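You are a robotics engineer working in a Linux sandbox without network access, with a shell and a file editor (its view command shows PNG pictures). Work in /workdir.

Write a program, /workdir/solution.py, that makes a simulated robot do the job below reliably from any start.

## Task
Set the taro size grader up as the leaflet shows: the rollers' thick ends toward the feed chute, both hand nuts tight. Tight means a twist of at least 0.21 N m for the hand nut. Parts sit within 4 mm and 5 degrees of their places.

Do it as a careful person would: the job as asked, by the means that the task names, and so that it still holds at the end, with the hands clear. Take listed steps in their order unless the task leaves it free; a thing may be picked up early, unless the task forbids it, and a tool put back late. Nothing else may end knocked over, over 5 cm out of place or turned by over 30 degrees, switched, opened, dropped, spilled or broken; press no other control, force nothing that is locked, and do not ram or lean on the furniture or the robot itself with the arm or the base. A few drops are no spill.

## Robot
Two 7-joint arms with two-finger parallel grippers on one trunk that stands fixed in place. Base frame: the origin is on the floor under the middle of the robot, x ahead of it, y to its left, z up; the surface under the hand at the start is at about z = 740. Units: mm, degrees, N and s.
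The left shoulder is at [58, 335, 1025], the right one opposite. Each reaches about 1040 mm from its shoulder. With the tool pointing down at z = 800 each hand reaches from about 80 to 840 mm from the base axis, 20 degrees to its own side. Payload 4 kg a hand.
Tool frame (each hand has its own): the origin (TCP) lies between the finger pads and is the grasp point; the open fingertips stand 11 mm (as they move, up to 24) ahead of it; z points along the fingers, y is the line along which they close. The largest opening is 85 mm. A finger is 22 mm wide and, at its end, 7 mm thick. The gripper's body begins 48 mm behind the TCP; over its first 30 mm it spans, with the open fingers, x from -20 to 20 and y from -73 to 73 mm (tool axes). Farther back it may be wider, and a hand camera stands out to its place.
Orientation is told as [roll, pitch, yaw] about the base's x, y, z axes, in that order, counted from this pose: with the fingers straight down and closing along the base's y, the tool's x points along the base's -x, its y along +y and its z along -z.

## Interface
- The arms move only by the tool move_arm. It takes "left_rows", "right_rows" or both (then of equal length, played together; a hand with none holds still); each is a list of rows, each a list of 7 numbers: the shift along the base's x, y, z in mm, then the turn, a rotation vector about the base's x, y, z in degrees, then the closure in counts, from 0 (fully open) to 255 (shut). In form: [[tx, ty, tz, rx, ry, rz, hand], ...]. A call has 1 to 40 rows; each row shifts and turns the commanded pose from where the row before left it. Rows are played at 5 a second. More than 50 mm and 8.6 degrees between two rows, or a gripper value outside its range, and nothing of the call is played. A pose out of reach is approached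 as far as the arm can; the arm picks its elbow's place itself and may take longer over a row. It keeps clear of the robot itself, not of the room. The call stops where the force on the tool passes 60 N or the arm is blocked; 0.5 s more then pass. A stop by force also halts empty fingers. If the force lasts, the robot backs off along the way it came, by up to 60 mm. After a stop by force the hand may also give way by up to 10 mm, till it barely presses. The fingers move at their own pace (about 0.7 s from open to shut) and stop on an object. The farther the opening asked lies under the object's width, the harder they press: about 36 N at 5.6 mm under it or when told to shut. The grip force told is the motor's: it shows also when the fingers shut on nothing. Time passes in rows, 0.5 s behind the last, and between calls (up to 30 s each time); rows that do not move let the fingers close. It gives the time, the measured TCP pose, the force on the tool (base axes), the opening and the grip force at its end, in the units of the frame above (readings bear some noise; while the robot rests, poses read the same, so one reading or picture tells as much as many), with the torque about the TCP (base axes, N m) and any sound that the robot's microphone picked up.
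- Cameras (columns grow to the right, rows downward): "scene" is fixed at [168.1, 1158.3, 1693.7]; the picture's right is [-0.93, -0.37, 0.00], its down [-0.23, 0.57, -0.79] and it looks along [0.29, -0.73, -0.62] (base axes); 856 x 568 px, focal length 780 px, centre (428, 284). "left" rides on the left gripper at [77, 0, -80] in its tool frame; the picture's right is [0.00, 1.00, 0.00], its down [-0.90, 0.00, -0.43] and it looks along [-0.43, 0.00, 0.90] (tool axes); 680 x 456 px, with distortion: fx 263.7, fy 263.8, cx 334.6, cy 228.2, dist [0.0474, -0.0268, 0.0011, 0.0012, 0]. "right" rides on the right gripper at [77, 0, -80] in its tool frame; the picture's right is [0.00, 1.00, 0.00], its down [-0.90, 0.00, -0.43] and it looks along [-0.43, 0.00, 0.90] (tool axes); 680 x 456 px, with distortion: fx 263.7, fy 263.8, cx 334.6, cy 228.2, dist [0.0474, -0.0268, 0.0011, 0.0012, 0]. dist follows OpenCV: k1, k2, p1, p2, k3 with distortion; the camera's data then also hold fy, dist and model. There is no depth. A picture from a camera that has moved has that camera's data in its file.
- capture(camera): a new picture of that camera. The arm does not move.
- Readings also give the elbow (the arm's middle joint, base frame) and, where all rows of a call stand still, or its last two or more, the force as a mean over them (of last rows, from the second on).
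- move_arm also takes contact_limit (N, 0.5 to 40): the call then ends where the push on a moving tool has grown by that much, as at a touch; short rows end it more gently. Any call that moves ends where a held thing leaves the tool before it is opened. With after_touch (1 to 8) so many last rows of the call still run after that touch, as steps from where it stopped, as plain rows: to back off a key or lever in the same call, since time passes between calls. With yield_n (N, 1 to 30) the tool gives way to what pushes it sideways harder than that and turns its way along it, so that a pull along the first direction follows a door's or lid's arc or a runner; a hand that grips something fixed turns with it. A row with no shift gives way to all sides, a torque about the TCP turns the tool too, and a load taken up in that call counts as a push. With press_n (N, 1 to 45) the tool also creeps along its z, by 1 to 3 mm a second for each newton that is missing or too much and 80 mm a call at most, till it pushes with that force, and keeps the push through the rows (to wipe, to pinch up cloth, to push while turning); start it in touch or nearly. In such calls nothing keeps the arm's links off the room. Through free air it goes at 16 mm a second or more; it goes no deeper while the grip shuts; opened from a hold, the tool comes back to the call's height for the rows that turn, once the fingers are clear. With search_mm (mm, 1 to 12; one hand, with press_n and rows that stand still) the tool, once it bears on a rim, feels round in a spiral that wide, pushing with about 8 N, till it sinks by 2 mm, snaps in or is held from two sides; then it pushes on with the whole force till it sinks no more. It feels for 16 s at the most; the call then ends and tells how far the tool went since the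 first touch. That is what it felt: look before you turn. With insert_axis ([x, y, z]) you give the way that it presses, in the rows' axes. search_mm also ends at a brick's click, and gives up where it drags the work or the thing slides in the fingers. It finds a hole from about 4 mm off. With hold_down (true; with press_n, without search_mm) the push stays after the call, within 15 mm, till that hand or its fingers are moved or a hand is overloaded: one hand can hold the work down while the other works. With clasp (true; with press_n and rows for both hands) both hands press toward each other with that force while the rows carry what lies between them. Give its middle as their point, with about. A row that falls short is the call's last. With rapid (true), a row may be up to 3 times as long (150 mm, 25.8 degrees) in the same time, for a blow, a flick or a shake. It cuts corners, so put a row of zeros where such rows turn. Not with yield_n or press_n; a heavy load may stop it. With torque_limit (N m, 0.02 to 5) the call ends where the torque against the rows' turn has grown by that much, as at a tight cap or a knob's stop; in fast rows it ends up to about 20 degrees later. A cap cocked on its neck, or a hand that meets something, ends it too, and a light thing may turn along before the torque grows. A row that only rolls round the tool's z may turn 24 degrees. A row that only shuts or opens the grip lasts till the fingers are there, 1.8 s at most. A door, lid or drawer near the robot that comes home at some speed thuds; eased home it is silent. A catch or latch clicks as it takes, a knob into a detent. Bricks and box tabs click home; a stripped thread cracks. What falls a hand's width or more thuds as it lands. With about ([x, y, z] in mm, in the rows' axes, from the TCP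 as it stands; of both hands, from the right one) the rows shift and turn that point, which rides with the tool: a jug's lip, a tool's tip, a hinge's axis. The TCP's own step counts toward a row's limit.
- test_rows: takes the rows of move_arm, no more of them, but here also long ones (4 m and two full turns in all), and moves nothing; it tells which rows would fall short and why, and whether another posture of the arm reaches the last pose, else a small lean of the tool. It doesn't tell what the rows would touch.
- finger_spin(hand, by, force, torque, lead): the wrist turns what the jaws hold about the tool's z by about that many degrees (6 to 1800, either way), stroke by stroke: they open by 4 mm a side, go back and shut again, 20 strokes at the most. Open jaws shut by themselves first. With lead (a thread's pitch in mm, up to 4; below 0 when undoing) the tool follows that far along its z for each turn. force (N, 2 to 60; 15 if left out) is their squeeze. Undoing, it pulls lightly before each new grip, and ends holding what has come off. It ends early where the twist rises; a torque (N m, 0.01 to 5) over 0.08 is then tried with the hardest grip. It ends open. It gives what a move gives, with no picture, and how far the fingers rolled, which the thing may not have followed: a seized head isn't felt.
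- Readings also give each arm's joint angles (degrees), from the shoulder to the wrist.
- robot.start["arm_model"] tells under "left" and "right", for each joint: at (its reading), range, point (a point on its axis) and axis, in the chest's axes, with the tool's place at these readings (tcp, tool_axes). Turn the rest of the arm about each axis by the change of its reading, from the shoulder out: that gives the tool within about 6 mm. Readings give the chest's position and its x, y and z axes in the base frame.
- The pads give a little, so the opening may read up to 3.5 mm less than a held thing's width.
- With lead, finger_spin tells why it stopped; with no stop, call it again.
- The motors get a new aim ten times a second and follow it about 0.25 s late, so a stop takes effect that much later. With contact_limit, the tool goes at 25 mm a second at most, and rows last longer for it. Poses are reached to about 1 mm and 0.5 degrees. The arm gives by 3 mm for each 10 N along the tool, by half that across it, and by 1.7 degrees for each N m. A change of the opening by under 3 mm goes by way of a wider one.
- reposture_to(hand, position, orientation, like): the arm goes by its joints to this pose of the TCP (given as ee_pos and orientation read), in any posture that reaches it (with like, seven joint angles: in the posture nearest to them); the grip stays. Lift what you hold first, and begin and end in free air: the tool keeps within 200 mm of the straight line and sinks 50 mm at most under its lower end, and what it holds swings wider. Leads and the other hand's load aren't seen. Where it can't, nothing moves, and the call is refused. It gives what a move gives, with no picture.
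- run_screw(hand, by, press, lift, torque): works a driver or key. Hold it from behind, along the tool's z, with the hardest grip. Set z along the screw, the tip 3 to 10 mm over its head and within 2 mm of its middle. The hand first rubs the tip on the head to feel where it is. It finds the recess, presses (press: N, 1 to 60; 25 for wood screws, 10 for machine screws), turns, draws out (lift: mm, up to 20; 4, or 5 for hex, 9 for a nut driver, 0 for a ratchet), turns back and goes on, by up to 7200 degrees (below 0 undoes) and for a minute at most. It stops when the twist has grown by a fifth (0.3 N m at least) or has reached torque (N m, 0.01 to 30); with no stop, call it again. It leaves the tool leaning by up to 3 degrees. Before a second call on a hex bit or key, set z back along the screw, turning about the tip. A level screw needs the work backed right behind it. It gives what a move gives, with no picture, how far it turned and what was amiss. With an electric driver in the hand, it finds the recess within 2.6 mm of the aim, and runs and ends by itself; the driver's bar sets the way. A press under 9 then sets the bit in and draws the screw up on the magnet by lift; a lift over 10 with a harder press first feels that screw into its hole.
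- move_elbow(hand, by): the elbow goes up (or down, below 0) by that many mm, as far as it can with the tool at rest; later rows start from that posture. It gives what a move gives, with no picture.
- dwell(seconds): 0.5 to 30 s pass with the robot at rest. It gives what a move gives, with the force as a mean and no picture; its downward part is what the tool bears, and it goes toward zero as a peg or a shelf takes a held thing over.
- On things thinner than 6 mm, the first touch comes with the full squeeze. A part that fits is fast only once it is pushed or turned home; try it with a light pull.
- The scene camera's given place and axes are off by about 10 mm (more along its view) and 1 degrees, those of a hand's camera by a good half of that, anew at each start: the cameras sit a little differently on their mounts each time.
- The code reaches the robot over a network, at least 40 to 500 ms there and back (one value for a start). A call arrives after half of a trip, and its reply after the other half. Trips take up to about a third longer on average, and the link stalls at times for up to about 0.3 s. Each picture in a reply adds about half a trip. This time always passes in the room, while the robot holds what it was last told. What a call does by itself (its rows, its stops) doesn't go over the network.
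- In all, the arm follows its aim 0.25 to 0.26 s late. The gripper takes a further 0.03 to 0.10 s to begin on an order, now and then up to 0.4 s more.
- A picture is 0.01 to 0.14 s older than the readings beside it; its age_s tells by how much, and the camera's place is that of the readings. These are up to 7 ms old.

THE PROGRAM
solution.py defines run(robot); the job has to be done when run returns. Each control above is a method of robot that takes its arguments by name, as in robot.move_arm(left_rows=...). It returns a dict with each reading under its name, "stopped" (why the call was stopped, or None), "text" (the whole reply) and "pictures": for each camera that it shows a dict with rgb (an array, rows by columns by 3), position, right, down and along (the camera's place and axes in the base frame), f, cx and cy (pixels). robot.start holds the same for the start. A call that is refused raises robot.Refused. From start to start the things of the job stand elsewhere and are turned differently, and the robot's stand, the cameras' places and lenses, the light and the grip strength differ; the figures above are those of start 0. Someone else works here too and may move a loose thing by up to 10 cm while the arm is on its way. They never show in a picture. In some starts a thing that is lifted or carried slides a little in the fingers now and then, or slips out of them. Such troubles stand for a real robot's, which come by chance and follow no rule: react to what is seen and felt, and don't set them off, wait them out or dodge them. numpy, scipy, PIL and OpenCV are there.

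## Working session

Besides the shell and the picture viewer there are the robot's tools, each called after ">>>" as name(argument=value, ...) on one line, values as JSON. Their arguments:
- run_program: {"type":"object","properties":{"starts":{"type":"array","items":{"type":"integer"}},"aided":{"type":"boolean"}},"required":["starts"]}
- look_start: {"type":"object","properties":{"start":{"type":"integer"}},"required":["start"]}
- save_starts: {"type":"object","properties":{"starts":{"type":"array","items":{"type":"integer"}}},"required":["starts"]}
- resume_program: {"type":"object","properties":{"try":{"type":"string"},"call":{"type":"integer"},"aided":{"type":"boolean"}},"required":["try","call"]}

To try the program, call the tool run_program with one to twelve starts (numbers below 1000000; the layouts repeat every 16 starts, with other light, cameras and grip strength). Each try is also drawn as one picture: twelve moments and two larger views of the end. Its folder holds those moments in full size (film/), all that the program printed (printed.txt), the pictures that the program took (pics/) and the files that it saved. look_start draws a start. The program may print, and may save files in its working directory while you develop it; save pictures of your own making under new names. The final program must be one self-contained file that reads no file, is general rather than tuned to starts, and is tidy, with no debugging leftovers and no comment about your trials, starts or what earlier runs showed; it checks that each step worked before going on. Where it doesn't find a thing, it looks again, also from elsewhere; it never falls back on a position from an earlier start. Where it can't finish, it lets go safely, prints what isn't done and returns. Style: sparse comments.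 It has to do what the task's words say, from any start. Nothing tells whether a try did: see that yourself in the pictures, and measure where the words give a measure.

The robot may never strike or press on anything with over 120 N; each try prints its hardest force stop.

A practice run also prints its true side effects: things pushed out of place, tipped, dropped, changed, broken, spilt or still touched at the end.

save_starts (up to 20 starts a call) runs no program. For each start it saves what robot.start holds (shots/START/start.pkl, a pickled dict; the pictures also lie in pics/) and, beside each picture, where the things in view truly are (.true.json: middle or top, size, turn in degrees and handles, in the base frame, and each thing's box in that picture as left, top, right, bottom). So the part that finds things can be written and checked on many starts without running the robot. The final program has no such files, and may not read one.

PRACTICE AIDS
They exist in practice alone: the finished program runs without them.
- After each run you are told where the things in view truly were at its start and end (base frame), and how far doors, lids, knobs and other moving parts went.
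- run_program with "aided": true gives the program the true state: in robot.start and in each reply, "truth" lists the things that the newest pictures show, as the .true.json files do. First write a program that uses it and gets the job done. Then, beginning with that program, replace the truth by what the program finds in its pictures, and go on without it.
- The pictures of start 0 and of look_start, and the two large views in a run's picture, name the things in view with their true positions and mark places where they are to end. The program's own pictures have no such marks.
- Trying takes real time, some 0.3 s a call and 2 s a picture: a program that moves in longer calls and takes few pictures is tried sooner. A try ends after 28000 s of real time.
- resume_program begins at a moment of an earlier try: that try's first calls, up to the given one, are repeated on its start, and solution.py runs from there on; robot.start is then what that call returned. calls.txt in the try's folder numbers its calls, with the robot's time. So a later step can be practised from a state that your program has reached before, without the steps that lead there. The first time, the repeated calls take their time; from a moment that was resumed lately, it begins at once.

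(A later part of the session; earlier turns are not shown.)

```bash
cd /workdir && ls -la . src dev && wc -l src/*.py dev/*.py && cat dev/build.sh && cat src/a_geometry.py src/b_models.py
```

```text
.:
total 72
drwxr-xr-x  9 agent agent  4096 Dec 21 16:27 .
drwxr-xr-x 22 root  root   4096 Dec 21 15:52 ..
drwxr-xr-x  2 agent agent  4096 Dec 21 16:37 __pycache__
drwxr-xr-x  2 agent agent  4096 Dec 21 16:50 dev
drwxr-xr-x  2 agent agent  4096 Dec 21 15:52 pics
drwxr-xr-x 14 agent agent  4096 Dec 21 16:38 runs
drwxr-xr-x 19 agent agent  4096 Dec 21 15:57 shots
-rw-r--r--  1 agent agent 32610 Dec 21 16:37 solution.py
drwxr-xr-x  2 agent agent  4096 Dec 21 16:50 src
drwxr-xr-x  3 agent agent  4096 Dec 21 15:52 start0
-rw-r--r--  1 agent agent   671 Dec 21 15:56 tools_list.py

dev:
total 56
drwxr-xr-x 2 agent agent 4096 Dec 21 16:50 .
drwxr-xr-x 9 agent agent 4096 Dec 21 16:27 ..
-rw-r--r-- 1 agent agent 2901 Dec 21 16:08 ba.py
-rw-r--r-- 1 agent agent 1696 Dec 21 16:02 base.py
-rwxr-xr-x 1 agent agent  170 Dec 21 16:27 build.sh
-rw-r--r-- 1 agent agent 5150 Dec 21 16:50 lib.py
-rw-r--r-- 1 agent agent 2022 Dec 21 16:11 meas.py
-rw-r--r-- 1 agent agent  712 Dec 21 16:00 mont.py
-rw-r--r-- 1 agent agent 1461 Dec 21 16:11 panel.py
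-rw-r--r-- 1 agent agent 1481 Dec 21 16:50 rec.py
-rw-r--r-- 1 agent agent  159 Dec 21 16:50 run1.py
-rw-r--r-- 1 agent agent 2483 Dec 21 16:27 x1.py
-rw-r--r-- 1 agent agent 1313 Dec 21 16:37 x2.py

src:
total 80
drwxr-xr-x 2 agent agent  4096 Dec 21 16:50 .
drwxr-xr-x 9 agent agent  4096 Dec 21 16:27 ..
-rw-r--r-- 1 agent agent  6650 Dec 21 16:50 a_geometry.py
-rw-r--r-- 1 agent agent  5223 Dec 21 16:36 b_models.py
-rw-r--r-- 1 agent agent 12350 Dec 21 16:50 c_vision.py
-rw-r--r-- 1 agent agent  7641 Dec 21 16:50 d_search.py
-rw-r--r-- 1 agent agent  6574 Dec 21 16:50 e_arm.py
-rw-r--r-- 1 agent agent  2944 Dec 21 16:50 f_parts.py
-rw-r--r-- 1 agent agent  3580 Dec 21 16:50 g_scene.py
-rw-r--r-- 1 agent agent  8054 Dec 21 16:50 h_plan.py
-rw-r--r-- 1 agent agent  8080 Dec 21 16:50 i_job.py
  180 src/a_geometry.py
  109 src/b_models.py
  234 src/c_vision.py
  136 src/d_search.py
  136 src/e_arm.py
   57 src/f_parts.py
   65 src/g_scene.py
  164 src/h_plan.py
  159 src/i_job.py
   49 dev/ba.py
   30 dev/base.py
  100 dev/lib.py
   29 dev/meas.py
   14 dev/mont.py
   25 dev/panel.py
   27 dev/rec.py
    5 dev/run1.py
   43 dev/x1.py
   25 dev/x2.py
 1587 total
#!/bin/bash
# usage: build.sh [extra files...]  -> solution.py
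cd /workdir; cat src/[a-y]_*.py "$@" > solution.py; python3 -m py_compile solution.py && wc -l solution.py
"""Sets up the taro size grader: cups, rollers, keeper bars, hand nuts, feed chute.

Lengths are in mm and angles in degrees. Poses are 4 x 4 matrices in the base frame.
"""
import itertools
from collections import namedtuple
from functools import lru_cache

import cv2
import numpy as np
from numpy.linalg import inv, norm
from scipy.spatial.transform import Rotation

X, Y, Z = np.eye(3)
HANDS = ("left", "right")
TABLE = 740.0


# ---------------------------------------------------------------- geometry

def twist(v):
    T = np.eye(4)
    T[:3, :3] = Rotation.from_rotvec(v[3:6], degrees=True).as_matrix()
    T[:3, 3] = v[:3]
    return T


def untwist(T):
    return np.r_[T[:3, 3], Rotation.from_matrix(T[:3, :3]).as_rotvec(degrees=True)]


def at(x=0.0, y=0.0, z=0.0, yaw=0.0):
    return twist(np.array([x, y, z, 0, 0, yaw], float))


def turn(axis, angle):
    return twist(np.r_[0, 0, 0, np.asarray(axis, float) * angle])


def moved(T, shift):
    return at(*shift) @ T


def spun(T, axis, angle, centre=None):
    centre = T[:3, 3] if centre is None else centre
    return at(*centre) @ turn(axis, angle) @ at(*-centre) @ T


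def carry(T, points):
    return points @ T[:3, :3].T + T[:3, 3]


def unit(v):
    return v / np.maximum(norm(v, axis=-1, keepdims=True), 1e-9)


def wrap(angle):
    return (angle + 180) % 360 - 180


def heading(v):
    return np.degrees(np.arctan2(v[1], v[0]))


def angle_between(a, b):
    return np.degrees(np.arccos(np.clip(unit(a) @ unit(b), -1, 1)))


def rectangle(x0, x1, y0, y1):
    return np.array([(x0, y0), (x1, y0), (x1, y1), (x0, y1)], float)


def circle(radius, x=0.0, y=0.0, sides=24):
    a = np.linspace(0, 2 * np.pi, sides, endpoint=False)
    return np.c_[np.cos(a), np.sin(a)] * radius * (1 + 3.3 / sides ** 2) + (x, y)


def rounded(half_x, half_y, radius):
    points = []
    for k, (sx, sy) in enumerate([(1, 1), (-1, 1), (-1, -1), (1, -1)]):
        a = np.radians(90 * k + np.array([0, 30, 60, 90]))
        points.append(np.c_[np.cos(a), np.sin(a)] * radius + (sx * (half_x - radius), sy * (half_y - radius)))
    return np.vstack(points)


def level(outline, z):
    return np.c_[outline, np.full(len(outline), float(z))]


def along_line(a, b, spacing):
    count = min(max(1, round(norm(b - a) / spacing)), 100)
    return a + np.outer((np.arange(count) + 0.5) / count, b - a)


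class Prism:
    """A convex solid between two outlines."""

    def __init__(self, outline, z0, z1, pose=np.eye(4), top=None, drawn=True, colour=None):
        low = carry(pose, level(outline, z0))
        high = carry(pose, level(outline if top is None else top, z1))
        self.corners = np.vstack([low, high])
        self.drawn, self.colour = drawn, colour
        sides = unit(np.cross(np.roll(low, -1, 0) - low, high - low))
        self.normals = np.vstack([sides, -pose[:3, 2], pose[:3, 2]])
        self.offsets = (self.normals @ self.corners.T).max(1)
        self.edges = []
        for i in range(len(low)):
            j = (i + 1) % len(low)
            self.edges += [(low[i], low[j], sides[i], self.normals[-2]),
                           (high[i], high[j], sides[i], self.normals[-1]),
                           (low[j], high[j], sides[i], sides[j])]

    def distance(self, points):
        return (points @ self.normals.T - self.offsets).max(-1)

    def hides(self, points, eye):
        start = points @ self.normals.T - self.offsets + 0.15
        end = eye @ self.normals.T - self.offsets + 0.15
        crossing = start / np.where(abs(start - end) < 1e-9, 1e-9, start - end)
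        enter = np.where(start > 0, np.where(end < 0, crossing, 2), 0).max(1)
        leave = np.where((start <= 0) & (end > 0), crossing, 1).min(1)
        return enter < leave


def box(x0, x1, y0, y1, z0, z1, **options):
    return Prism(rectangle(x0, x1, y0, y1), z0, z1, **options)


class Model:
    """Solids and painted outlines, with sample points along their edges.

    A hollow thing is given the shell that the fingers can meet.
    """

    def __init__(self, solids, marks=(), spacing=3.0, shell=None):
        self.solids, self.shell, self.colour_name = solids, shell or solids, solids[0].colour
        self.corners = np.vstack([s.corners for s in solids])
        self.low, self.high = self.corners.min(0), self.corners.max(0)
        self.centre = (self.low + self.high) / 2
        self.radius = norm(self.corners - self.centre, axis=1).max()
        self.frame = np.vstack([along_line(a, b, 5) for s in self.shell for a, b, *_ in s.edges])
        lines = [(*edge, s.colour, False) for s in solids if s.drawn for edge in s.edges]
        for outline, normal, colour in marks:
            for a, b in zip(outline, np.roll(outline, -1, 0)):
                lines.append((a, b, normal, unit(np.cross(b - a, normal)), colour, True))
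        rows = [(point, unit(b - a), first, second, colour or "", painted)
                for a, b, first, second, colour, painted in lines for point in along_line(a, b, spacing)]
        if rows:
            points, along, first, second, colour, painted = map(np.array, zip(*rows))
            smooth = (first * second).sum(1) > 0.8
            filled = sum(np.min([s.distance(points + 0.2 * (i * first + j * second)) for s in solids], axis=0) < 0
                         for i in (-1, 1) for j in (-1, 1))
            keep = painted | smooth | (filled % 2 == 1)
            self.points, self.along, self.first, self.second = (a[keep] for a in (points, along, first, second))
            self.colour, self.painted, self.smooth = colour[keep], painted[keep], smooth[keep]

    def clearance(self, points, enough):
        near = points[((points > self.low - enough) & (points < self.high + enough)).all(1)]
        if not len(near):
            return enough
        return min(enough, *(s.distance(near).min() for s in self.shell))

    def hides(self, points, eye):
        hidden = np.zeros(len(points), bool)
        for solid in self.solids:
            hidden |= solid.hides(points, eye)
        return hidden


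def gap(model, pose, others, enough=25.0):
    """The least distance from a model to others, given as (model, pose); at most enough."""
    for other, other_pose in others:
        relative = inv(other_pose) @ pose
        corners = carry(relative, model.corners)
        if (corners.min(0) < other.high + enough).all() and (corners.max(0) > other.low - enough).all():
            enough = other.clearance(carry(relative, model.frame), max(enough, 0))
            enough = min(enough, model.clearance(carry(inv(relative), other.frame), max(enough, 0)))
            if enough < 0:
                break
    return enough


# ---------------------------------------------------------------- the grader, its parts and the hand

GRADES = ("red", "orange", "yellow", "green")
BAY_PITCH, BAY_FLOOR, LABEL_ROW = 85.0, 5.0, -75.5
PLATE_MIDDLE, PLATE_TOP = 179.0, 125.3
SLOT, SLOT_DEPTH, STUD, STUD_LENGTH = 35.0, 12.0, 70.0, 21.0
TRAY_MIDDLE, TRAY_FLOOR = 248.3, 137.0
SIDEWAYS = turn(Z, 90) @ turn(X, 90)


def bay(grade):
    return (GRADES.index(grade) - 1.5) * BAY_PITCH


def tray_walls(half_x, half_y, wall, z0, z1, **options):
    return [box(-half_x, wall - half_x, -half_y, half_y, z0, z1, **options),
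            box(half_x - wall, half_x, -half_y, half_y, z0, z1, **options),
            box(-half_x, half_x, half_y - wall, half_y, z0, z1, **options),
            box(-half_x, half_x, -half_y, wall - half_y, z0, z1, **options)]


def grader_model():
    """Origin on the table amid the bays; x away from the labels, y toward the chute."""
    floor, top, notch = BAY_FLOOR, PLATE_TOP, PLATE_TOP - SLOT_DEPTH
    solids = [box(-85, 85, -188, 295.3, 0, floor)]
    for side in (-1, 1):
        plate = at(y=side * PLATE_MIDDLE)
        solids += [box(-85, 85, -9, 9, floor, notch, pose=plate),
                   box(-85, -40.8, -9, 9, notch, top, pose=plate),
                   box(-29.2, 29.2, -9, 9, notch, top, pose=plate),
                   box(40.8, 85, -9, 9, notch, top, pose=plate),
                   Prism(circle(3.8, -STUD, sides=12), top, top + STUD_LENGTH, plate),
                   Prism(circle(3.8, STUD, sides=12), top, top + 11, plate),
                   box(-1.4, 1.4, -170, 170, floor, floor + 6.5, pose=at(x=side * 63.3), drawn=False)]
    solids += [box(-62, 62, y - 1.5, y + 1.5, floor, floor + 4.5, drawn=False) for y in (-BAY_PITCH, 0, BAY_PITCH)]
    tray = at(0, TRAY_MIDDLE, TRAY_FLOOR)
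    solids += [box(-47.5, 47.5, -48.4, 48.4, -6, 0, pose=tray), *tray_walls(47.5, 48.4, 2.75, 0, 6.6, pose=tray)]
    solids += [box(-45, 45, y, y + 13, floor, TRAY_FLOOR - 6, drawn=False) for y in (205, 259)]
    labels = [(level(rectangle(-8.5, 8.5, -35, 35) + (LABEL_ROW, bay(g)), floor + 0.3), Z, g) for g in GRADES]
    return Model(solids, labels, spacing=4)


def cup_model(colour):
    body = Prism(rounded(58, 38.4, 5), 0, 56, top=rounded(58.5, 38.5, 5.7), colour=colour)
    shell = [box(-58.5, 58.5, -38.5, 38.5, 0, 3), *tray_walls(58.5, 38.5, 2.5, 0, 56)]
    return Model([body], [(level(rounded(56.2, 36.2, 4), 56), Z, None)], shell=shell)


def roller_model():
    """Origin amid the axis; y toward the thick end."""
    lying = turn(X, -90)
    steps = [Prism(circle(8 + 4 * k), 83.7 * (k - 2), 83.7 * (k - 1), lying, colour="blue") for k in range(4)]
    shell = [Prism(circle(8 + 4 * k, sides=8), 83.7 * (k - 2), 83.7 * (k - 1), lying) for k in range(4)]
    shaft = Prism(circle(5, sides=12), -189.5, 189.5, lying)
    return Model(steps + [shaft], shell=shell + [shaft])


def bar_model():
    holes = [(level(circle(4.9, x, sides=16), 10), Z, None) for x in (-STUD, STUD)]
    return Model([box(-85, 85, -9, 9, 0, 10, colour="black")], holes, spacing=2)


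def nut_model():
    solids = [Prism(circle(15.2), 5, 19, colour="red"), Prism(circle(9, sides=12), 0, 5, drawn=False)]
    return Model(solids, [(level(circle(4.5, sides=16), 19), Z, None)], spacing=2)


def chute_model():
    """Open toward -y."""
    slope = np.array([(-43.2, 0), (40.2, 0), (40.2, 23.7), (-43.2, 9)])
    return Model(tray_walls(42.3, 43.2, 3, 0, 52, colour="grey")[:3]
                 + [Prism(slope, -39.3, 39.3, SIDEWAYS, colour="grey")])


CARD = at(z=3) @ turn(Y, 28)
GRADER = grader_model()
LEAFLET = Model([box(0, 3, -210, 210, 0, 294, pose=CARD), box(0, 192, -210, 210, 0, 2),
                 box(100, 104, -170, 170, 0, 185, drawn=False)], spacing=6)
ROLLER_REST = Model([box(-55, 55, y - 5, y + 5, 0, 33, drawn=False) for y in (-177, 177)]
                    + [box(-12, 12, -177, 177, 0, 9, drawn=False)])
WALL = Model([box(0, 500, -2000, 2000, 0, 1500, drawn=False)])


def fingertip(opening):
    return np.sqrt(57.0 ** 2 - (opening / 2 - 5) ** 2) - 33.0


def fingers(opening):
    """The fingers and their linkage, in the tool's frame."""
    tip, pad = fingertip(opening), opening / 2
    solids = [box(-20, 20, -24, 24, -104, -49, drawn=False)]
    for side in (1, -1):
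        pose = turn(Z, 90 - 90 * side)
        links = np.array([(pad, tip - 39), (0.2 * pad + 4, -90), (70, -75 - 0.6 * pad), (68 + 0.1 * pad, -66),
                          (pad + 33, tip - 49), (pad + 28, tip - 44), (pad + 13, tip - 39)], np.float32)
        solids += [box(-11, 11, pad, pad + 7, tip - 39, tip, pose=pose, drawn=False),
                   box(-8, 8, pad + 7, pad + 13, tip - 39, tip - 7, pose=pose, drawn=False),
                   Prism(cv2.convexHull(links)[:, 0], -16, 16, pose @ SIDEWAYS, drawn=False)]
    return solids


@lru_cache(None)
def hand_model(opening):
    return Model(fingers(opening) + [Prism(circle(39, sides=8), -260, -103, drawn=False),
                                     box(-55, -30, -18, 18, -123, -84, drawn=False),
                                     box(36, 100, -18, 18, -128, -78, drawn=False),
                                     box(35, 77, -47, 47, -170, -140, drawn=False)])
```

```bash
cd /workdir && cat src/c_vision.py src/d_search.py
```

```text
# ---------------------------------------------------------------- pictures

CAMERA_MOUNT = at(76.9, 0, -80) @ turn(Y, -25.47) @ turn(Z, 90)
MOUNT_SPREAD = np.array([5, 5, 8, 0.6, 0.6, 0.6, 0.001])
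CANVAS = (760, 500)
HUES = {"red": (-2, 17), "orange": (24, 11), "yellow": (49, 15), "green": (125, 50), "blue": (222, 28)}


def ramp(value, low, high):
    return np.clip((value - low) / (high - low), 0, 1)


def camera_pose(picture):
    T = np.eye(4)
    axes = np.array([picture["right"], picture["down"], picture["along"]]).T
    T[:3, :3] = Rotation.from_matrix(axes).as_matrix()
    T[:3, 3] = picture["position"]
    return T


class View:
    """An undistorted, white-balanced picture from a hand camera."""

    def __init__(self, picture, mount, opening):
        self.mount, self.opening = mount, opening
        self.nominal = camera_pose(picture)
        self.tool = self.nominal @ inv(CAMERA_MOUNT)
        self.focal = picture["f"]
        self.middle = np.array(CANVAS) / 2
        lens = np.array([[picture["f"], 0, picture["cx"] - 0.5],
                         [0, picture.get("fy", picture["f"]), picture["cy"] - 0.5], [0, 0, 1]])
        ideal = np.array([[self.focal, 0, self.middle[0]], [0, self.focal, self.middle[1]], [0, 0, 1]])
        u, v = cv2.initUndistortRectifyMap(lens, np.array(picture.get("dist", [0.0] * 5)), None, ideal,
                                           CANVAS, cv2.CV_32FC1)
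        height, width = picture["rgb"].shape[:2]
        self.inside = (u > 2) & (u < width - 3) & (v > 2) & (v < height - 3)
        rgb = cv2.remap(picture["rgb"], u, v, cv2.INTER_CUBIC, borderMode=cv2.BORDER_REPLICATE).astype(np.float32)
        some = rgb[self.inside][::11]
        plain = some[(some.max(1) > 60) & (some.max(1) < 250) & (np.ptp(some, axis=1) < 0.4 * some.max(1))]
        plain = plain[plain.sum(1) >= np.median(plain.sum(1))] if len(plain) > 50 else np.full((1, 3), 150.0)
        self.rgb = rgb / np.median(plain, axis=0).astype(np.float32)
        self.layers = {}

    def pose(self, mount=None):
        return self.nominal @ twist(self.mount if mount is None else mount)

    def project(self, points, mount=None):
        mount = self.mount if mount is None else mount
        c = carry(inv(self.pose(mount)), points)
        uv = self.focal * (1 + mount[6]) * c[..., :2] / np.maximum(c[..., 2:], 1.0) + self.middle
        return np.where(c[..., 2:] > 1, uv, -1e4)

    def on_plane(self, uv, z):
        T = self.pose()
        ray = T[:3, :3] @ np.r_[(uv - self.middle) / (self.focal * (1 + self.mount[6])), 1]
        return T[:3, 3] + ray * (z - T[2, 3]) / min(ray[2], -1e-3)

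    def flatten(self, image, plane, size):
        """The image as it lies on a plane; the plane's x and y axes are one pixel long."""
        focal = self.focal * (1 + self.mount[6])
        lens = np.array([[focal, 0, self.middle[0]], [0, focal, self.middle[1]], [0, 0, 1]])
        homography = lens @ (inv(self.pose()) @ plane)[:3, [0, 1, 3]]
        ahead = homography[2, 0] * np.arange(size[0]) + homography[2, 1] * np.arange(size[1])[:, None] > -homography[2, 2]
        return cv2.warpPerspective(image, homography, size, flags=cv2.INTER_LINEAR | cv2.WARP_INVERSE_MAP) * ahead

    def unhidden(self, blockers):
        """Where neither the hand nor one of the blockers is in the picture."""
        mask = sum((self.silhouette(model.solids, pose) for model, pose in blockers), np.zeros_like(self.clear()))
        return ((cv2.dilate(mask, np.ones((3, 3))) == 0) * self.clear()).astype(np.float32)

    def silhouette(self, solids, pose):
        mask = np.zeros(CANVAS[::-1], np.uint8)
        camera = self.pose()
        for solid in solids:
            corners = carry(pose, solid.corners)
            depth = (corners - camera[:3, 3]) @ camera[:3, 2] - 10
            front, back = depth > 0, depth <= 0
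            if front.any():
                share = (depth[front, None] / (depth[front, None] - depth[None, back]))[..., None]
                cut = corners[front, None] * (1 - share) + corners[None, back] * share
                uv = self.project(np.vstack([corners[front], cut.reshape(-1, 3)]))
                cv2.fillConvexPoly(mask, cv2.convexHull(np.round(uv * 8).astype(np.int32)), 1, shift=3)
        return mask

    def clear(self):
        """Where the picture shows the scene and not the hand itself."""
        key = ("clear", *np.round(self.mount, 0))
        if key not in self.layers:
            hand = self.silhouette(fingers(self.opening), self.tool)
            margin = 7 if self.mount.any() else 41
            self.layers[key] = (self.inside & (cv2.dilate(hand, np.ones((margin, margin))) == 0)).astype(np.uint8)
        return self.layers[key]

    def likeness(self, colour):
        """How much each pixel looks like a colour, from 0 to 1."""
        if colour not in self.layers:
            soft = cv2.GaussianBlur(self.rgb, (0, 0), 0.7)
            hue, saturation, value = cv2.split(cv2.cvtColor(soft, cv2.COLOR_RGB2HSV))
            if colour in HUES:
                centre, width = HUES[colour]
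                layer = (ramp(abs(wrap(hue - centre)), width + 3, width - 3) * ramp(saturation, 0.22, 0.42)
                         * ramp(value, 0.04, 0.08))
            else:
                small = cv2.resize(soft.min(2) * self.inside, None, fx=0.25, fy=0.25, interpolation=cv2.INTER_AREA)
                ground = cv2.morphologyEx(small, cv2.MORPH_CLOSE, np.ones((17, 17)))
                ground = cv2.resize(cv2.blur(ground, (5, 5)), CANVAS) + 0.02
                if colour == "black":
                    layer = ramp(value / ground, 0.8, 0.45) * ramp(saturation, 0.45, 0.3)
                elif colour == "ink":
                    layer = ramp(soft.min(2) / ground, 0.9, 0.4)
                else:
                    tint = cv2.GaussianBlur(np.log((abs(soft[..., 2]) + 0.02) / (abs(soft[..., 0]) + 0.02)), (0, 0), 1)
                    layer = np.maximum(ramp(tint, 0.025, 0.06), ramp(value, 0.55, 0.4)) * ramp(saturation, 0.3, 0.2)
            self.layers[colour] = layer.astype(np.float32)
        return self.layers[colour]


def sample(image, uv):
    uv = uv.astype(np.float32)
    grid = uv if uv.ndim == 3 else uv[:, None]
    values = cv2.remap(image, grid[..., 0], grid[..., 1], cv2.INTER_LINEAR)
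    return values if uv.ndim == 3 else values[:, 0]


def visible_edges(view, model, pose, blockers=()):
    """The model's edge samples in sight: index, pixel, outward normal, and whether they bound a colour."""
    eye = view.pose()[:3, 3]
    local_eye = carry(inv(pose), eye)
    sight = unit(local_eye - model.points)
    first, second = (sight * model.first).sum(1), (sight * model.second).sum(1)
    rim = first * second < 0
    uv = view.project(carry(pose, model.points))
    wanted = np.where(model.painted, first > 0.25, rim | (~model.smooth & (first > 0)))
    index = np.flatnonzero(wanted & (sample(view.clear(), uv) > 0))
    if len(index):
        index = index[~model.hides(model.points[index] + 0.5 * sight[index], local_eye)]
    for other, other_pose in blockers:
        if len(index):
            back = inv(other_pose)
            index = index[~other.hides(carry(back @ pose, model.points[index] + 2 * sight[index]), carry(back, eye))]
    if not len(index):
        return index, np.zeros((0, 2)), np.zeros((0, 2)), np.zeros(0, bool)
    points, uv, painted = model.points[index], uv[index], model.painted[index]
    tangent = view.project(carry(pose, points + 0.1 * model.along[index])) - uv
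    outward = model.second[index] + model.first[index] * ~painted[:, None]
    outward = view.project(carry(pose, points + 0.1 * outward)) - uv
    normal = unit(tangent[:, ::-1] * (1, -1))
    normal *= np.where((normal * outward).sum(1) < 0, -1, 1)[:, None]
    bounds = model.colour[index] != ""
    if (bounds & ~painted).any():
        body = view.silhouette([s for s in model.solids if s.colour], pose)
        bounds &= painted | (rim[index] & (sample(body, uv + 2.5 * normal) == 0))
    return index, uv, normal, bounds


def find_edges(view, colours, uv, normal, bounds, reach):
    """The offset along each normal to the likeliest edge in the picture, and that edge's strength."""
    steps = np.arange(-reach - 3, reach + 3.1, 0.5)
    line = uv[:, None] + normal[:, None] * steps[:, None]
    side = normal[:, None, ::-1] * (1, -1)
    profile = sum(sample(view.rgb, line + k * side) for k in (-1, 0, 1)) / 3
    slope = norm(cv2.Sobel(cv2.GaussianBlur(profile, (5, 1), 1.0), -1, 1, 0, ksize=1), axis=2)
    score = np.minimum(slope, 0.15) + 0.1 * slope
    for colour in set(colours[bounds]):
        rows = bounds & (colours == colour)
        like = sample(view.likeness(colour), line[rows])
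        step = np.roll(like, 5, 1) - np.roll(like, -5, 1)
        score[rows] *= np.clip(2 * step, 0.1 if reach < 4 else 0, 1)
    peak = (slope >= np.roll(slope, 1, 1)) & (slope > np.roll(slope, -1, 1)) & (abs(steps) <= reach)
    score *= peak & (sample(view.clear(), line) > 0)
    best = (score / (1 + (steps / reach) ** 2)).argmax(1).clip(1, len(steps) - 2)
    rows = np.arange(len(uv))
    before, top, after = (slope[rows, best + k] for k in (-1, 0, 1))
    offset = steps[best] + 0.25 * (after - before) / np.maximum(2 * top - before - after, 1e-6)
    return offset, np.where(score[rows, best] > 0.008, top, 0)


Fit = namedtuple("Fit", "pose match count spread")
ON_TABLE = np.array([30, 30, 1e-3, 1e-4, 1e-4, 20])
FREE = np.array([15, 15, 15, 10, 10, 10.0])


def fit(model, pose, views, spread=ON_TABLE, reaches=(16, 10, 6, 4, 2.5, 2), blockers=(), axes=None,
        calibrate=False, tolerance=1.0):
    """Moves a model onto the edges in the views, within a prior spread along the given axes.

    With calibrate, the views' camera mounts are corrected too.
    """
    axes = at(*carry(pose, model.centre)) if axes is None else axes
    mounts = list({id(v.mount): v.mount for v in views}.values()) if calibrate else []
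    prior = np.concatenate([spread] + [MOUNT_SPREAD] * len(mounts))
    state = np.concatenate([np.zeros(6)] + mounts)
    slot = {id(m): slice(6 + 7 * k, 13 + 7 * k) for k, m in enumerate(mounts)}
    held_in_axes = inv(axes) @ pose

    def misses(values, view, points, normal, target):
        mount = values[slot[id(view.mount)]] if calibrate else None
        uv = view.project(carry(axes @ twist(values) @ held_in_axes, points), mount)
        return ((uv - target) * normal).sum(1)

    information = np.diag(prior ** -2.0)
    for reach in reaches:
        current, pairs, shares, seen = axes @ twist(state) @ held_in_axes, [], [], 0
        for view in views:
            index, uv, normal, bounds = visible_edges(view, model, current, blockers)
            if reach > 5 and bounds.sum() > 10:
                index, uv, normal, bounds = index[bounds], uv[bounds], normal[bounds], bounds[bounds]
            seen += len(index)
            if len(index):
                offset, strength = find_edges(view, model.colour[index], uv, normal, bounds, reach)
                weight = ramp(strength, 0.015, 0.15) * np.where(bounds, 1, 0.4)
                shares.append(np.full(len(index), min(1, 60 / len(index))))
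                pairs.append((weight, (view, model.points[index], normal, uv + normal * offset[:, None])))
        if not pairs:
            return Fit(pose, 0.0, 0, spread)
        weight = np.concatenate([w for w, _ in pairs])

        def errors(values):
            return np.concatenate([misses(values, *pair) for _, pair in pairs])

        error = errors(state)
        slope = np.array([errors(state + d) - error for d in np.diag(prior * 1e-3)]).T / (prior * 1e-3)
        step = np.zeros(len(state))
        for scale in reach * np.array([0.6, 0.4, 0.3, 0.2, 0.2]):
            trust = weight * np.concatenate(shares) / (1 + ((error + slope @ step) / scale) ** 2) / (0.3 * reach) ** 2
            information = slope.T @ (slope * trust[:, None]) + np.diag(prior ** -2.0)
            step = -np.linalg.solve(information, slope.T @ (trust * error) + state / prior ** 2)
        state = state + step
        for mount in mounts:
            mount[:] = state[slot[id(mount)]]
    matched = ((abs(errors(state)) < tolerance) & (weight > 0.02)).sum()
    return Fit(axes @ twist(state) @ held_in_axes, matched / seen, seen, np.sqrt(np.diag(inv(information)))[:6])



# ---------------------------------------------------------------- finding things

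CELL = 3.0
MAP = (400, 560)
PRINTED = [(50, 72), (-50, 60), (-130, 65), (-175, 65), (115, 125), (15, 125), (35, 197), (65, 202)]
BLANK = [(-50, 20), (-150, 20), (150, 20), (-50, 125), (50, 153), (150, 100), (-150, 103), (88, 80), (12, 88)]


def map_plane(origin, z):
    """The grid on which pictures are laid flat, square to the grader."""
    return origin @ at(-CELL * MAP[0] / 2 - 90, -CELL * MAP[1] / 2, z) @ np.diag([CELL, CELL, 1, 1])


def find_grader(views):
    """Tries the frame on pairs of colour patches that lie as far apart as its labels do."""
    guesses = []
    for view in views:
        patches = []
        for grade in GRADES:
            mask = ((view.likeness(grade) > 0.5) * view.clear()).astype(np.uint8)
            mask = cv2.morphologyEx(mask, cv2.MORPH_CLOSE, np.ones((7, 7)))
            for outline in cv2.findContours(mask, cv2.RETR_EXTERNAL, cv2.CHAIN_APPROX_SIMPLE)[0]:
                flat = np.array([view.on_plane(uv, TABLE + BAY_FLOOR)[:2] for uv in outline[:, 0]], np.float32)
                middle, size, _ = cv2.minAreaRect(flat)
                if 50 < max(size) < 85 and 8 < min(size) < 26:
                    patches.append((bay(grade), np.array(middle)))
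        for (y0, first), (y1, second) in itertools.combinations(patches, 2):
            if y1 > y0 and abs(norm(second - first) - (y1 - y0)) < 15:
                pose = at(*first, TABLE, heading(second - first) - 90) @ at(-LABEL_ROW, -y0)
                guesses.append((y1 - y0, pose))
    guesses.sort(key=lambda guess: -guess[0])
    fits = [fit(GRADER, pose, views, reaches=(10, 6, 4, 4), tolerance=3) for _, pose in guesses[:2]]
    best = max(fits, key=lambda f: f.match, default=None)
    return best.pose if best and best.match > 0.45 else None


def find_leaflet(views, grader):
    """Slides the leaflet's pattern of drawings and blanks about behind the grader."""
    spots = carry(CARD, np.c_[np.zeros(len(PRINTED + BLANK)), PRINTED + BLANK])
    signs = np.r_[np.full(len(PRINTED), 1 / len(PRINTED)), np.full(len(BLANK), -1 / len(BLANK))]
    shifts = level(np.mgrid[85:300:6, -400:400:8].reshape(2, -1).T, 0)
    layers = [(v, cv2.blur(v.likeness("ink"), (7, 7)), v.unhidden([(GRADER, grader)])) for v in views]
    guesses = []
    for yaw in range(-30, 31, 3):
        points = carry(grader, shifts[:, None] + carry(at(yaw=yaw), spots))
        ink, seen = 0.2, 0.5
        for view, layer, usable in layers:
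            uv = view.project(points)
            weight = sample(usable, uv)
            ink, seen = ink + weight * sample(layer, uv), seen + weight
        scores = ink / seen @ signs
        guesses.append((scores.max(), grader @ at(*shifts[scores.argmax()], yaw)))
    score, pose = max(guesses, key=lambda guess: guess[0])
    return fit(LEAFLET, pose, views, ON_TABLE, (6, 4, 3), [(GRADER, grader)]).pose if score > 0.4 else None


def find_bench(views, grader, blockers):
    """The bench's extent in the grader's frame, from the dark lines along its edges."""
    plane, total, seen = map_plane(grader, 0), 0, 0
    for view in views:
        weight = view.flatten(view.unhidden(blockers), plane, MAP)
        total, seen = total + weight * view.flatten(view.rgb.mean(2), plane, MAP), seen + weight
    light = np.ma.masked_where(seen < 0.9, total / np.maximum(seen, 0.9))
    limits = np.zeros((2, 2))
    for axis, side in itertools.product((0, 1), (0, 1)):
        order = slice(None, None, 2 * side - 1)
        lines = (light if axis else light.T)[order]
        place = (map_plane(np.eye(4), 0)[axis, 3] + CELL * np.arange(MAP[axis]))[order]
        middle = lines[:, lines.shape[1] // 4:lines.shape[1] * 5 // 6]
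        fall = np.ma.median(middle[:-3] - middle[3:], axis=1).filled(0)
        fall *= (place[:-3] * (2 * side - 1) > 310) & (middle[3:].count(1) > 60)
        limits[side, axis] = place[1 + np.argmax(fall > 0.6 * fall.max())]
    return limits


def colour_fill(model, pose, views, blockers):
    """The share of the model's outline that has its colour."""
    filled = area = 0
    for view in views:
        body = view.silhouette([s for s in model.solids if s.colour], pose)
        rows, columns = np.nonzero(body * view.clear())
        pixels = np.c_[columns, rows][::1 + len(rows) // 300]
        if len(pixels):
            camera = view.pose()
            rays = unit(np.c_[pixels - view.middle, np.full(len(pixels), view.focal)]) @ camera[:3, :3].T
            points = camera[:3, 3] + rays * (norm(carry(pose, model.centre) - camera[:3, 3]) - model.radius / 2)
            for other, other_pose in blockers:
                free = ~other.hides(carry(inv(other_pose), points), carry(inv(other_pose), camera[:3, 3]))
                pixels, points = pixels[free], points[free]
            filled += view.likeness(model.colour_name)[pixels[:, 1], pixels[:, 0]].sum()
            area += len(pixels)
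    return filled / max(area, 1)


def footprints(model, rest, views, masks, origin, limits):
    """Poses at which the model, resting so, fills a patch of its colour; the likeliest first."""
    corners = carry(rest, np.vstack([s.corners for s in model.solids if s.colour]))
    low, high = corners[:, 2].min(), corners[:, 2].max()
    boxy = np.mean(np.minimum(corners[:, 2] - low, high - corners[:, 2]) < 1) > 0.4
    heights = [0.9 * low + 0.1 * high, 0.1 * low + 0.9 * high] if boxy else [(low + high) / 2]
    first = np.maximum((limits[0] - map_plane(np.eye(4), 0)[:2, 3]) // CELL, 0)
    size = tuple(int(n) for n in (limits[1] - limits[0]) // CELL)
    planes, total, seen = [map_plane(origin, z) @ at(*first) for z in heights], 0, 0
    for view, mask in zip(views, masks):
        weight = np.min([view.flatten(mask, plane, size) for plane in planes], axis=0)
        like = np.min([view.flatten(view.likeness(model.colour_name), plane, size) for plane in planes], axis=0)
        total, seen = total + weight * like, seen + weight
    evidence = ((total + 0.03) / (seen + 0.1)).astype(np.float32)
    half, scores = int(norm(corners[:, :2], axis=1).max() / CELL) + 6, []
    yaws = np.arange(0, 360, min(500 / model.radius, 30))
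    for yaw in yaws:
        shape = np.zeros((2 * half + 1, 2 * half + 1), np.uint8)
        outline = cv2.convexHull(np.round((carry(at(yaw=yaw), corners)[:, :2] / CELL + half) * 8).astype(np.int32))
        cv2.fillConvexPoly(shape, outline, 1, shift=3)
        core, ring = cv2.erode(shape, np.ones((2, 2))), cv2.dilate(shape, np.ones((7, 7))) - shape
        kernel = (core / core.sum() - ring / ring.sum()).astype(np.float32)
        scores.append(cv2.filter2D(evidence, -1, kernel, borderType=cv2.BORDER_CONSTANT))
    best, guesses = np.max(scores, axis=0), []
    while best.max() > 0.3 and len(guesses) < 4:
        row, column = np.unravel_index(best.argmax(), best.shape)
        x, y, _ = carry(map_plane(np.eye(4), 0), np.r_[first + (column, row), 0])
        guesses.append((best.max(), origin @ at(x, y, 0, yaws[np.argmax([s[row, column] for s in scores])]) @ rest))
        shape = np.round(carry(inv(planes[0]) @ guesses[-1][1] @ inv(rest), corners)[:, :2]).astype(np.int32)
        cv2.fillConvexPoly(best, cv2.convexHull(shape), 0)
        cv2.circle(best, (int(column), int(row)), 8, 0, -1)
    return guesses


def best_views(model, pose, views, blockers, count=3):
    """The views that show the most of a thing."""
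    def shown(view):
        return len(visible_edges(view, model, pose, blockers)[0]) / norm(view.pose()[:3, 3] - pose[:3, 3])

    return sorted(views, key=shown)[-count:] if len(views) > count else views
```

```bash
cd /workdir && cat src/e_arm.py src/f_parts.py src/g_scene.py
```

```text
# ---------------------------------------------------------------- the arms

DOWN = turn(Y, 180)
UPPER_ARM, FOREARM, WRIST = 421.0, 314.5, 309.5
LONGEST_SPAN, SHORTEST_SPAN = 718.0, 265.0


def pointing(position, yaw, lean=(0.0, 0.0)):
    """A tool pose: fingers down, turned by yaw, then leant by a level rotation vector."""
    return twist(np.r_[position, lean, 0]) @ at(yaw=yaw) @ DOWN


def yaw_and_lean(T):
    lean = unit(np.cross(-Z, T[:3, 2])) * angle_between(-Z, T[:3, 2])
    return heading((turn(lean, -1) @ T @ DOWN)[:3, 0]), lean[:2]


def glide(start, end, extra_yaw=0.0, step=45.0, turn_step=7.5):
    """Poses from after start up to end, along a straight line."""
    (yaw0, lean0), (yaw1, lean1) = yaw_and_lean(start), yaw_and_lean(end)
    shift, swing = end[:3, 3] - start[:3, 3], wrap(yaw1 - yaw0) + extra_yaw
    count = int(max(norm(shift) / step, np.hypot(swing, norm(lean1 - lean0)) / turn_step)) + 1
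    return [pointing(start[:3, 3] + s * shift, yaw0 + s * swing, lean0 + s * (lean1 - lean0))
            for s in np.arange(1, count + 1) / count]


def closure_for(opening):
    return float(np.interp(opening, [0, 7.8, 18.5, 35.2, 52.4, 68.4, 85.3], [255, 230, 200, 150, 100, 50, 0]))


Posture = namedtuple("Posture", "elbow wrist span bend roll")


class Arm:
    def __init__(self, robot, hand):
        self.robot, self.hand = robot, hand
        self.side = 1 if hand == "left" else -1
        start = robot.start
        self.shoulder = np.add(start["chest position"], start["arm_model"][hand]["point"][1])
        self.mount, self.bias, self.closure = np.zeros(7), np.zeros(3), 0.0
        self.read(start)
        self.view(start)

    def read(self, reply, aim=None, length=0.0):
        """Takes in the readings. The aim is where the robot was told to go, by a move of this length."""
        value = lambda name: np.array(reply[f"{self.hand}_{name}"], float)
        self.pose = at(*value("ee_pos") + self.bias)
        self.pose[:3, :3] = Rotation.from_euler("xyz", value("orientation"), degrees=True).as_matrix() @ DOWN[:3, :3]
        self.opening, self.force, self.elbow = float(value("grip_width")), value("ft_force"), value("elbow")
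        self.roll = 180 - self.side * value("joint angles")[6]
        miss = untwist(inv(self.pose) @ (self.pose if aim is None else aim))
        self.aim = self.pose @ twist(miss * (0.8 if length < 60 else 1) * (norm(miss) < 3 + 0.03 * length))
        return reply

    def view(self, reply):
        view = View(reply["pictures"][self.hand], self.mount, self.opening)
        correction = view.tool[:3, 3] - self.pose[:3, 3]
        self.bias, self.pose, self.aim = self.bias + correction, view.tool, moved(self.aim, correction)
        return view

    def look(self):
        return self.view(self.robot.capture(camera=self.hand))

    def posture(self, T):
        """The arm with its elbow up. Roll is 0 where the last joint's range has its gap."""
        wrist = T[:3, 3] - WRIST * T[:3, 2]
        span, line = norm(wrist - self.shoulder), unit(wrist - self.shoulder)
        along = (UPPER_ARM ** 2 - FOREARM ** 2 + span ** 2) / (2 * span)
        elbow = self.shoulder + along * line + unit(Z - line * line[2]) * np.sqrt(max(UPPER_ARM ** 2 - along ** 2, 0))
        back = unit(elbow - wrist) @ T[:3, :3]
        return Posture(elbow, wrist, span, np.degrees(np.arccos(-back[2])), heading(back) % 360)

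    def strain(self, T, lift=0.0):
        """How awkward a pose is, and the way up from it; infinite where it is out of reach."""
        low, high, lean = self.posture(T), self.posture(moved(T, (0, 0, lift))), angle_between(T[:3, 2], -Z)
        span, roll = max(low.span, high.span), max(abs(low.roll - 180), abs(high.roll - 180))
        if span > LONGEST_SPAN or low.span < SHORTEST_SPAN or roll > 152 or high.bend > 108 or low.bend < 14 or lean > 55:
            return np.inf
        return (lean / 25) ** 2 + (max(span - 680, 0) / 25) ** 2 + (max(roll - 110, 0) / 30) ** 2

    def within_reach(self, T):
        """The pose, leant outward as far as it takes to reach it."""
        for _ in range(50):
            if self.posture(T).span < LONGEST_SPAN + 2:
                break
            T = spun(T, unit(np.cross(T[:3, 3] - self.shoulder, Z)), 1)
        return T

    def rolls(self, poses):
        return np.unwrap([self.roll] + [self.posture(T).roll for T in poses], period=360)[1:]

    def sweep(self, start, end):
        """A glide that turns the way the last joint allows."""
        return glide(start, end, -360 * (self.rolls(glide(start, end))[-1] // 360))

    def play(self, poses, opening=None, rest=2, **options):
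        """Moves through the poses. Returns why it was stopped, or None."""
        if opening is not None:
            self.closure = closure_for(opening)
        poses = [self.aim] + [T for a, b in zip([self.aim, *poses], poses) for T in glide(a, b, 0, 49, 8.4)]
        poses += poses[-1:] * rest
        for k in range(0, len(poses) - 1, 40):
            stretch, rows = poses[k:k + 41], []
            for a, b in zip(stretch, stretch[1:]):
                swing = Rotation.from_matrix(b[:3, :3] @ a[:3, :3].T).as_rotvec(degrees=True)
                rows.append(np.r_[b[:3, 3] - a[:3, 3], swing, self.closure].round(3).tolist())
            reply = self.robot.move_arm(**{f"{self.hand}_rows": rows}, **options)
            length = norm(np.array(rows)[:, :3], axis=1).sum()
            self.read(reply, None if reply["stopped"] or "press_n" in options else stretch[-1], length)
            if reply["stopped"]:
                return reply["stopped"]
        return None

    def raise_elbow(self):
        for _ in range(3):
            before, top = self.elbow, self.posture(self.pose).elbow
            if norm(before - top) < 55:
                return
            self.read(self.robot.move_elbow(hand=self.hand, by=200), self.aim, 400)
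            if norm(self.elbow - before) < 10:
                return

    def travel(self, poses, opening=None, most_turn=90):
        """Plays a long path in stretches, since the elbow swings aside as the hand turns."""
        while poses:
            rolls = self.rolls(poses)
            count = max(2, (np.cumsum(abs(np.diff(rolls, prepend=rolls[0]))) <= most_turn).sum())
            count = len(poses) if len(poses) - count < 2 else count
            stretch, poses = poses[:count], poses[count:]
            stopped = self.play(stretch, opening, rest=0 if poses else 2)
            if stopped:
                return stopped
            self.raise_elbow()
        return None


# ---------------------------------------------------------------- how the parts are held and where they belong

Grasp = namedtuple("Grasp", "tool width opening cost")
Kind = namedtuple("Kind", "name model grasps alike rests mistaken")
TILTS = np.arange(-45, 46, 7.5)
SAME = np.eye(4)


def grasps_at(point, closing, width, inset, cost=0.0, tilts=TILTS, gaps=(10, 5), lowest=-np.inf):
    """Grasps with the point this far behind the fingertips, which close along the given heading."""
    found = []
    for flip, tilt, spare in itertools.product((0, 180), tilts, gaps):
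        tool = pointing(point, closing - 90 + flip) @ turn(Y, tilt) @ at(z=inset - fingertip(width))
        tips = carry(tool, np.array([(x, 0, fingertip(width)) for x in (-10, 10)]))
        tool = moved(tool, (0, 0, max(lowest - tips[:, 2].min(), 0)))
        found.append(Grasp(tool, width, round(width + 2 * spare), cost + (tilt / 60) ** 2))
    return found


def cup_kind(colour):
    grasps = [g for side in (-1, 1) for along in (0, -14, 14)
              for g in grasps_at((side * 57.3, along, 44), 0, 2.5, 12, abs(along) / 30)
              + grasps_at((2 * along, side * 37.3, 44), 90, 2.5, 12, abs(along) / 30)]
    return Kind(f"{colour} cup", cup_model(colour), grasps, [SAME, turn(Z, 180)], [SAME], [SAME])


ROLLER = Kind("roller", roller_model(), grasps_at((0, 48, 0), 0, 32, 12, tilts=(0,)), [], [at(z=30.5)], [SAME])
ROLLER.grasps[:] = [g._replace(tool=turn(Y, a) @ g.tool) for g in ROLLER.grasps for a in TILTS]
ROLLER.alike[:] = [turn(Y, a) for a in np.arange(-60, 61, 7.5)]
BAR = Kind("keeper bar", bar_model(),
           [g for x in (0, -25, 25) for g in grasps_at((x, 0, 0), 90, 18, 0, abs(x) / 12, TILTS[2:-2], (8, 5), 2)],
           [SAME, turn(Z, 180)], [SAME], [SAME])
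NUT = Kind("hand nut", nut_model(),
           [g for a in range(0, 180, 15) for g in grasps_at((0, 0, 13), a, 31, 5, 0, TILTS[::2], (8, 5), 2.5)],
           [turn(Z, a) for a in range(0, 360, 45)], [SAME], [SAME])
CHUTE = Kind("feed chute", chute_model(),
             grasps_at((0, 41.7, 42), 90, 3, 10, 0.3, lowest=28)
             + [g for side in (-1, 1) for y in (5, -15) for g in grasps_at((side * 40.8, y, 41), 0, 3, 11, lowest=24)],
             [SAME], [SAME], [turn(Z, a) for a in (0, 90, 180, 270)])
CUPS = [cup_kind(grade) for grade in GRADES]

# The leaflet's steps: the kind of part, and its place in the grader's frame.
STEPS = [
    [(kind, at(0, bay(grade), BAY_FLOOR)) for kind, grade in zip(CUPS, GRADES)],
    [(ROLLER, at(x, 0, PLATE_TOP - SLOT_DEPTH + 5)) for x in (SLOT, -SLOT)],
    [(BAR, at(0, y, PLATE_TOP)) for y in (PLATE_MIDDLE, -PLATE_MIDDLE)],
    [(NUT, at(-STUD, y, PLATE_TOP + 10)) for y in (PLATE_MIDDLE, -PLATE_MIDDLE)],
    [(CHUTE, at(0, TRAY_MIDDLE, TRAY_FLOOR))],
]


class Part:
    def __init__(self, kind, goal):
        self.kind, self.model, self.goal = kind, kind.model, goal
        self.pose, self.fitted = None, False


# ---------------------------------------------------------------- what stands where

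class Setback(Exception):
    """A step did not work out and has to be planned anew."""


class Scene:
    def __init__(self, grader):
        self.grader, self.parts = grader, []
        self.sights, self.walls, self.rest = [(GRADER, grader)], [], []
        self.limits = None
        self.steps = [[Part(kind, grader @ goal) for kind, goal in step] for step in STEPS]
        self.parts = [part for step in self.steps for part in step]

    def blockers(self, without=None):
        return self.sights + [(p.model, p.pose) for p in self.parts if p is not without and p.pose is not None]

    def obstacles(self, without=None):
        return self.blockers(without) + self.rest + self.walls

    def find_surroundings(self, views):
        leaflet = find_leaflet(best_views(LEAFLET, self.grader @ at(x=130), views, [], 6), self.grader)
        if leaflet is not None:
            self.sights = [(GRADER, self.grader), (LEAFLET, leaflet)]
        self.limits = find_bench(views, self.grader, self.sights)
        self.walls = [(WALL, self.grader @ at(x=self.limits[1, 0])),
                      (WALL, self.grader @ at(y=self.limits[0, 1], yaw=-90))]
        return leaflet is not None

    def measure(self, part, pose, views, spread=ON_TABLE, **options):
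        """The part's fit near this pose, or None if it is not to be seen there."""
        blockers = self.blockers(part)
        views = best_views(part.model, pose, views, blockers)
        found = fit(part.model, pose, views, spread, blockers=blockers, **options)
        fill = colour_fill(part.model, found.pose, views, blockers)
        trace('measure', part.kind.name, untwist(found.pose), 'match %.2f fill %.2f n %d' % (found.match, fill, found.count), 'delta', untwist(inv(pose) @ found.pose))
        return found if found.count > 15 and found.match > 0.45 and fill > 0.6 else None

    def search(self, views):
        """Looks for the parts whose place is not known."""
        for kind in CUPS + [ROLLER, CHUTE, BAR, NUT]:
            for rest in kind.rests:
                missing = [p for p in self.parts if p.kind is kind and p.pose is None]
                if not missing:
                    break
                masks = [view.unhidden(self.blockers()) for view in views]
                for _, guess in footprints(kind.model, rest, views, masks, self.grader, self.limits):
                    if missing and gap(kind.model, guess, self.blockers(), 0) > -6:
                        fits = [self.measure(missing[0], guess @ slip, views) for slip in kind.mistaken]
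                        best = max(filter(None, fits), key=lambda f: f.match, default=None)
                        if best and gap(kind.model, best.pose, self.blockers(), 0) > -4:
                            missing.pop(0).pose = best.pose
        return all(p.pose is not None for p in self.parts)

    def match_places(self):
        """Gives each of two like parts the place on its own side, and marks the rest under the rollers."""
        for first, second in (step for step in self.steps if len(step) == 2):
            if first.pose is not None and second.pose is not None:
                if (first.pose - second.pose)[:3, 3] @ (first.goal - second.goal)[:3, 3] < 0:
                    first.pose, second.pose = second.pose, first.pose
                if first.kind is ROLLER:
                    middle = (first.pose + second.pose)[:2, 3] / 2
                    self.rest = [(ROLLER_REST, at(*middle, TABLE, heading(first.pose[:, 0])))]
```

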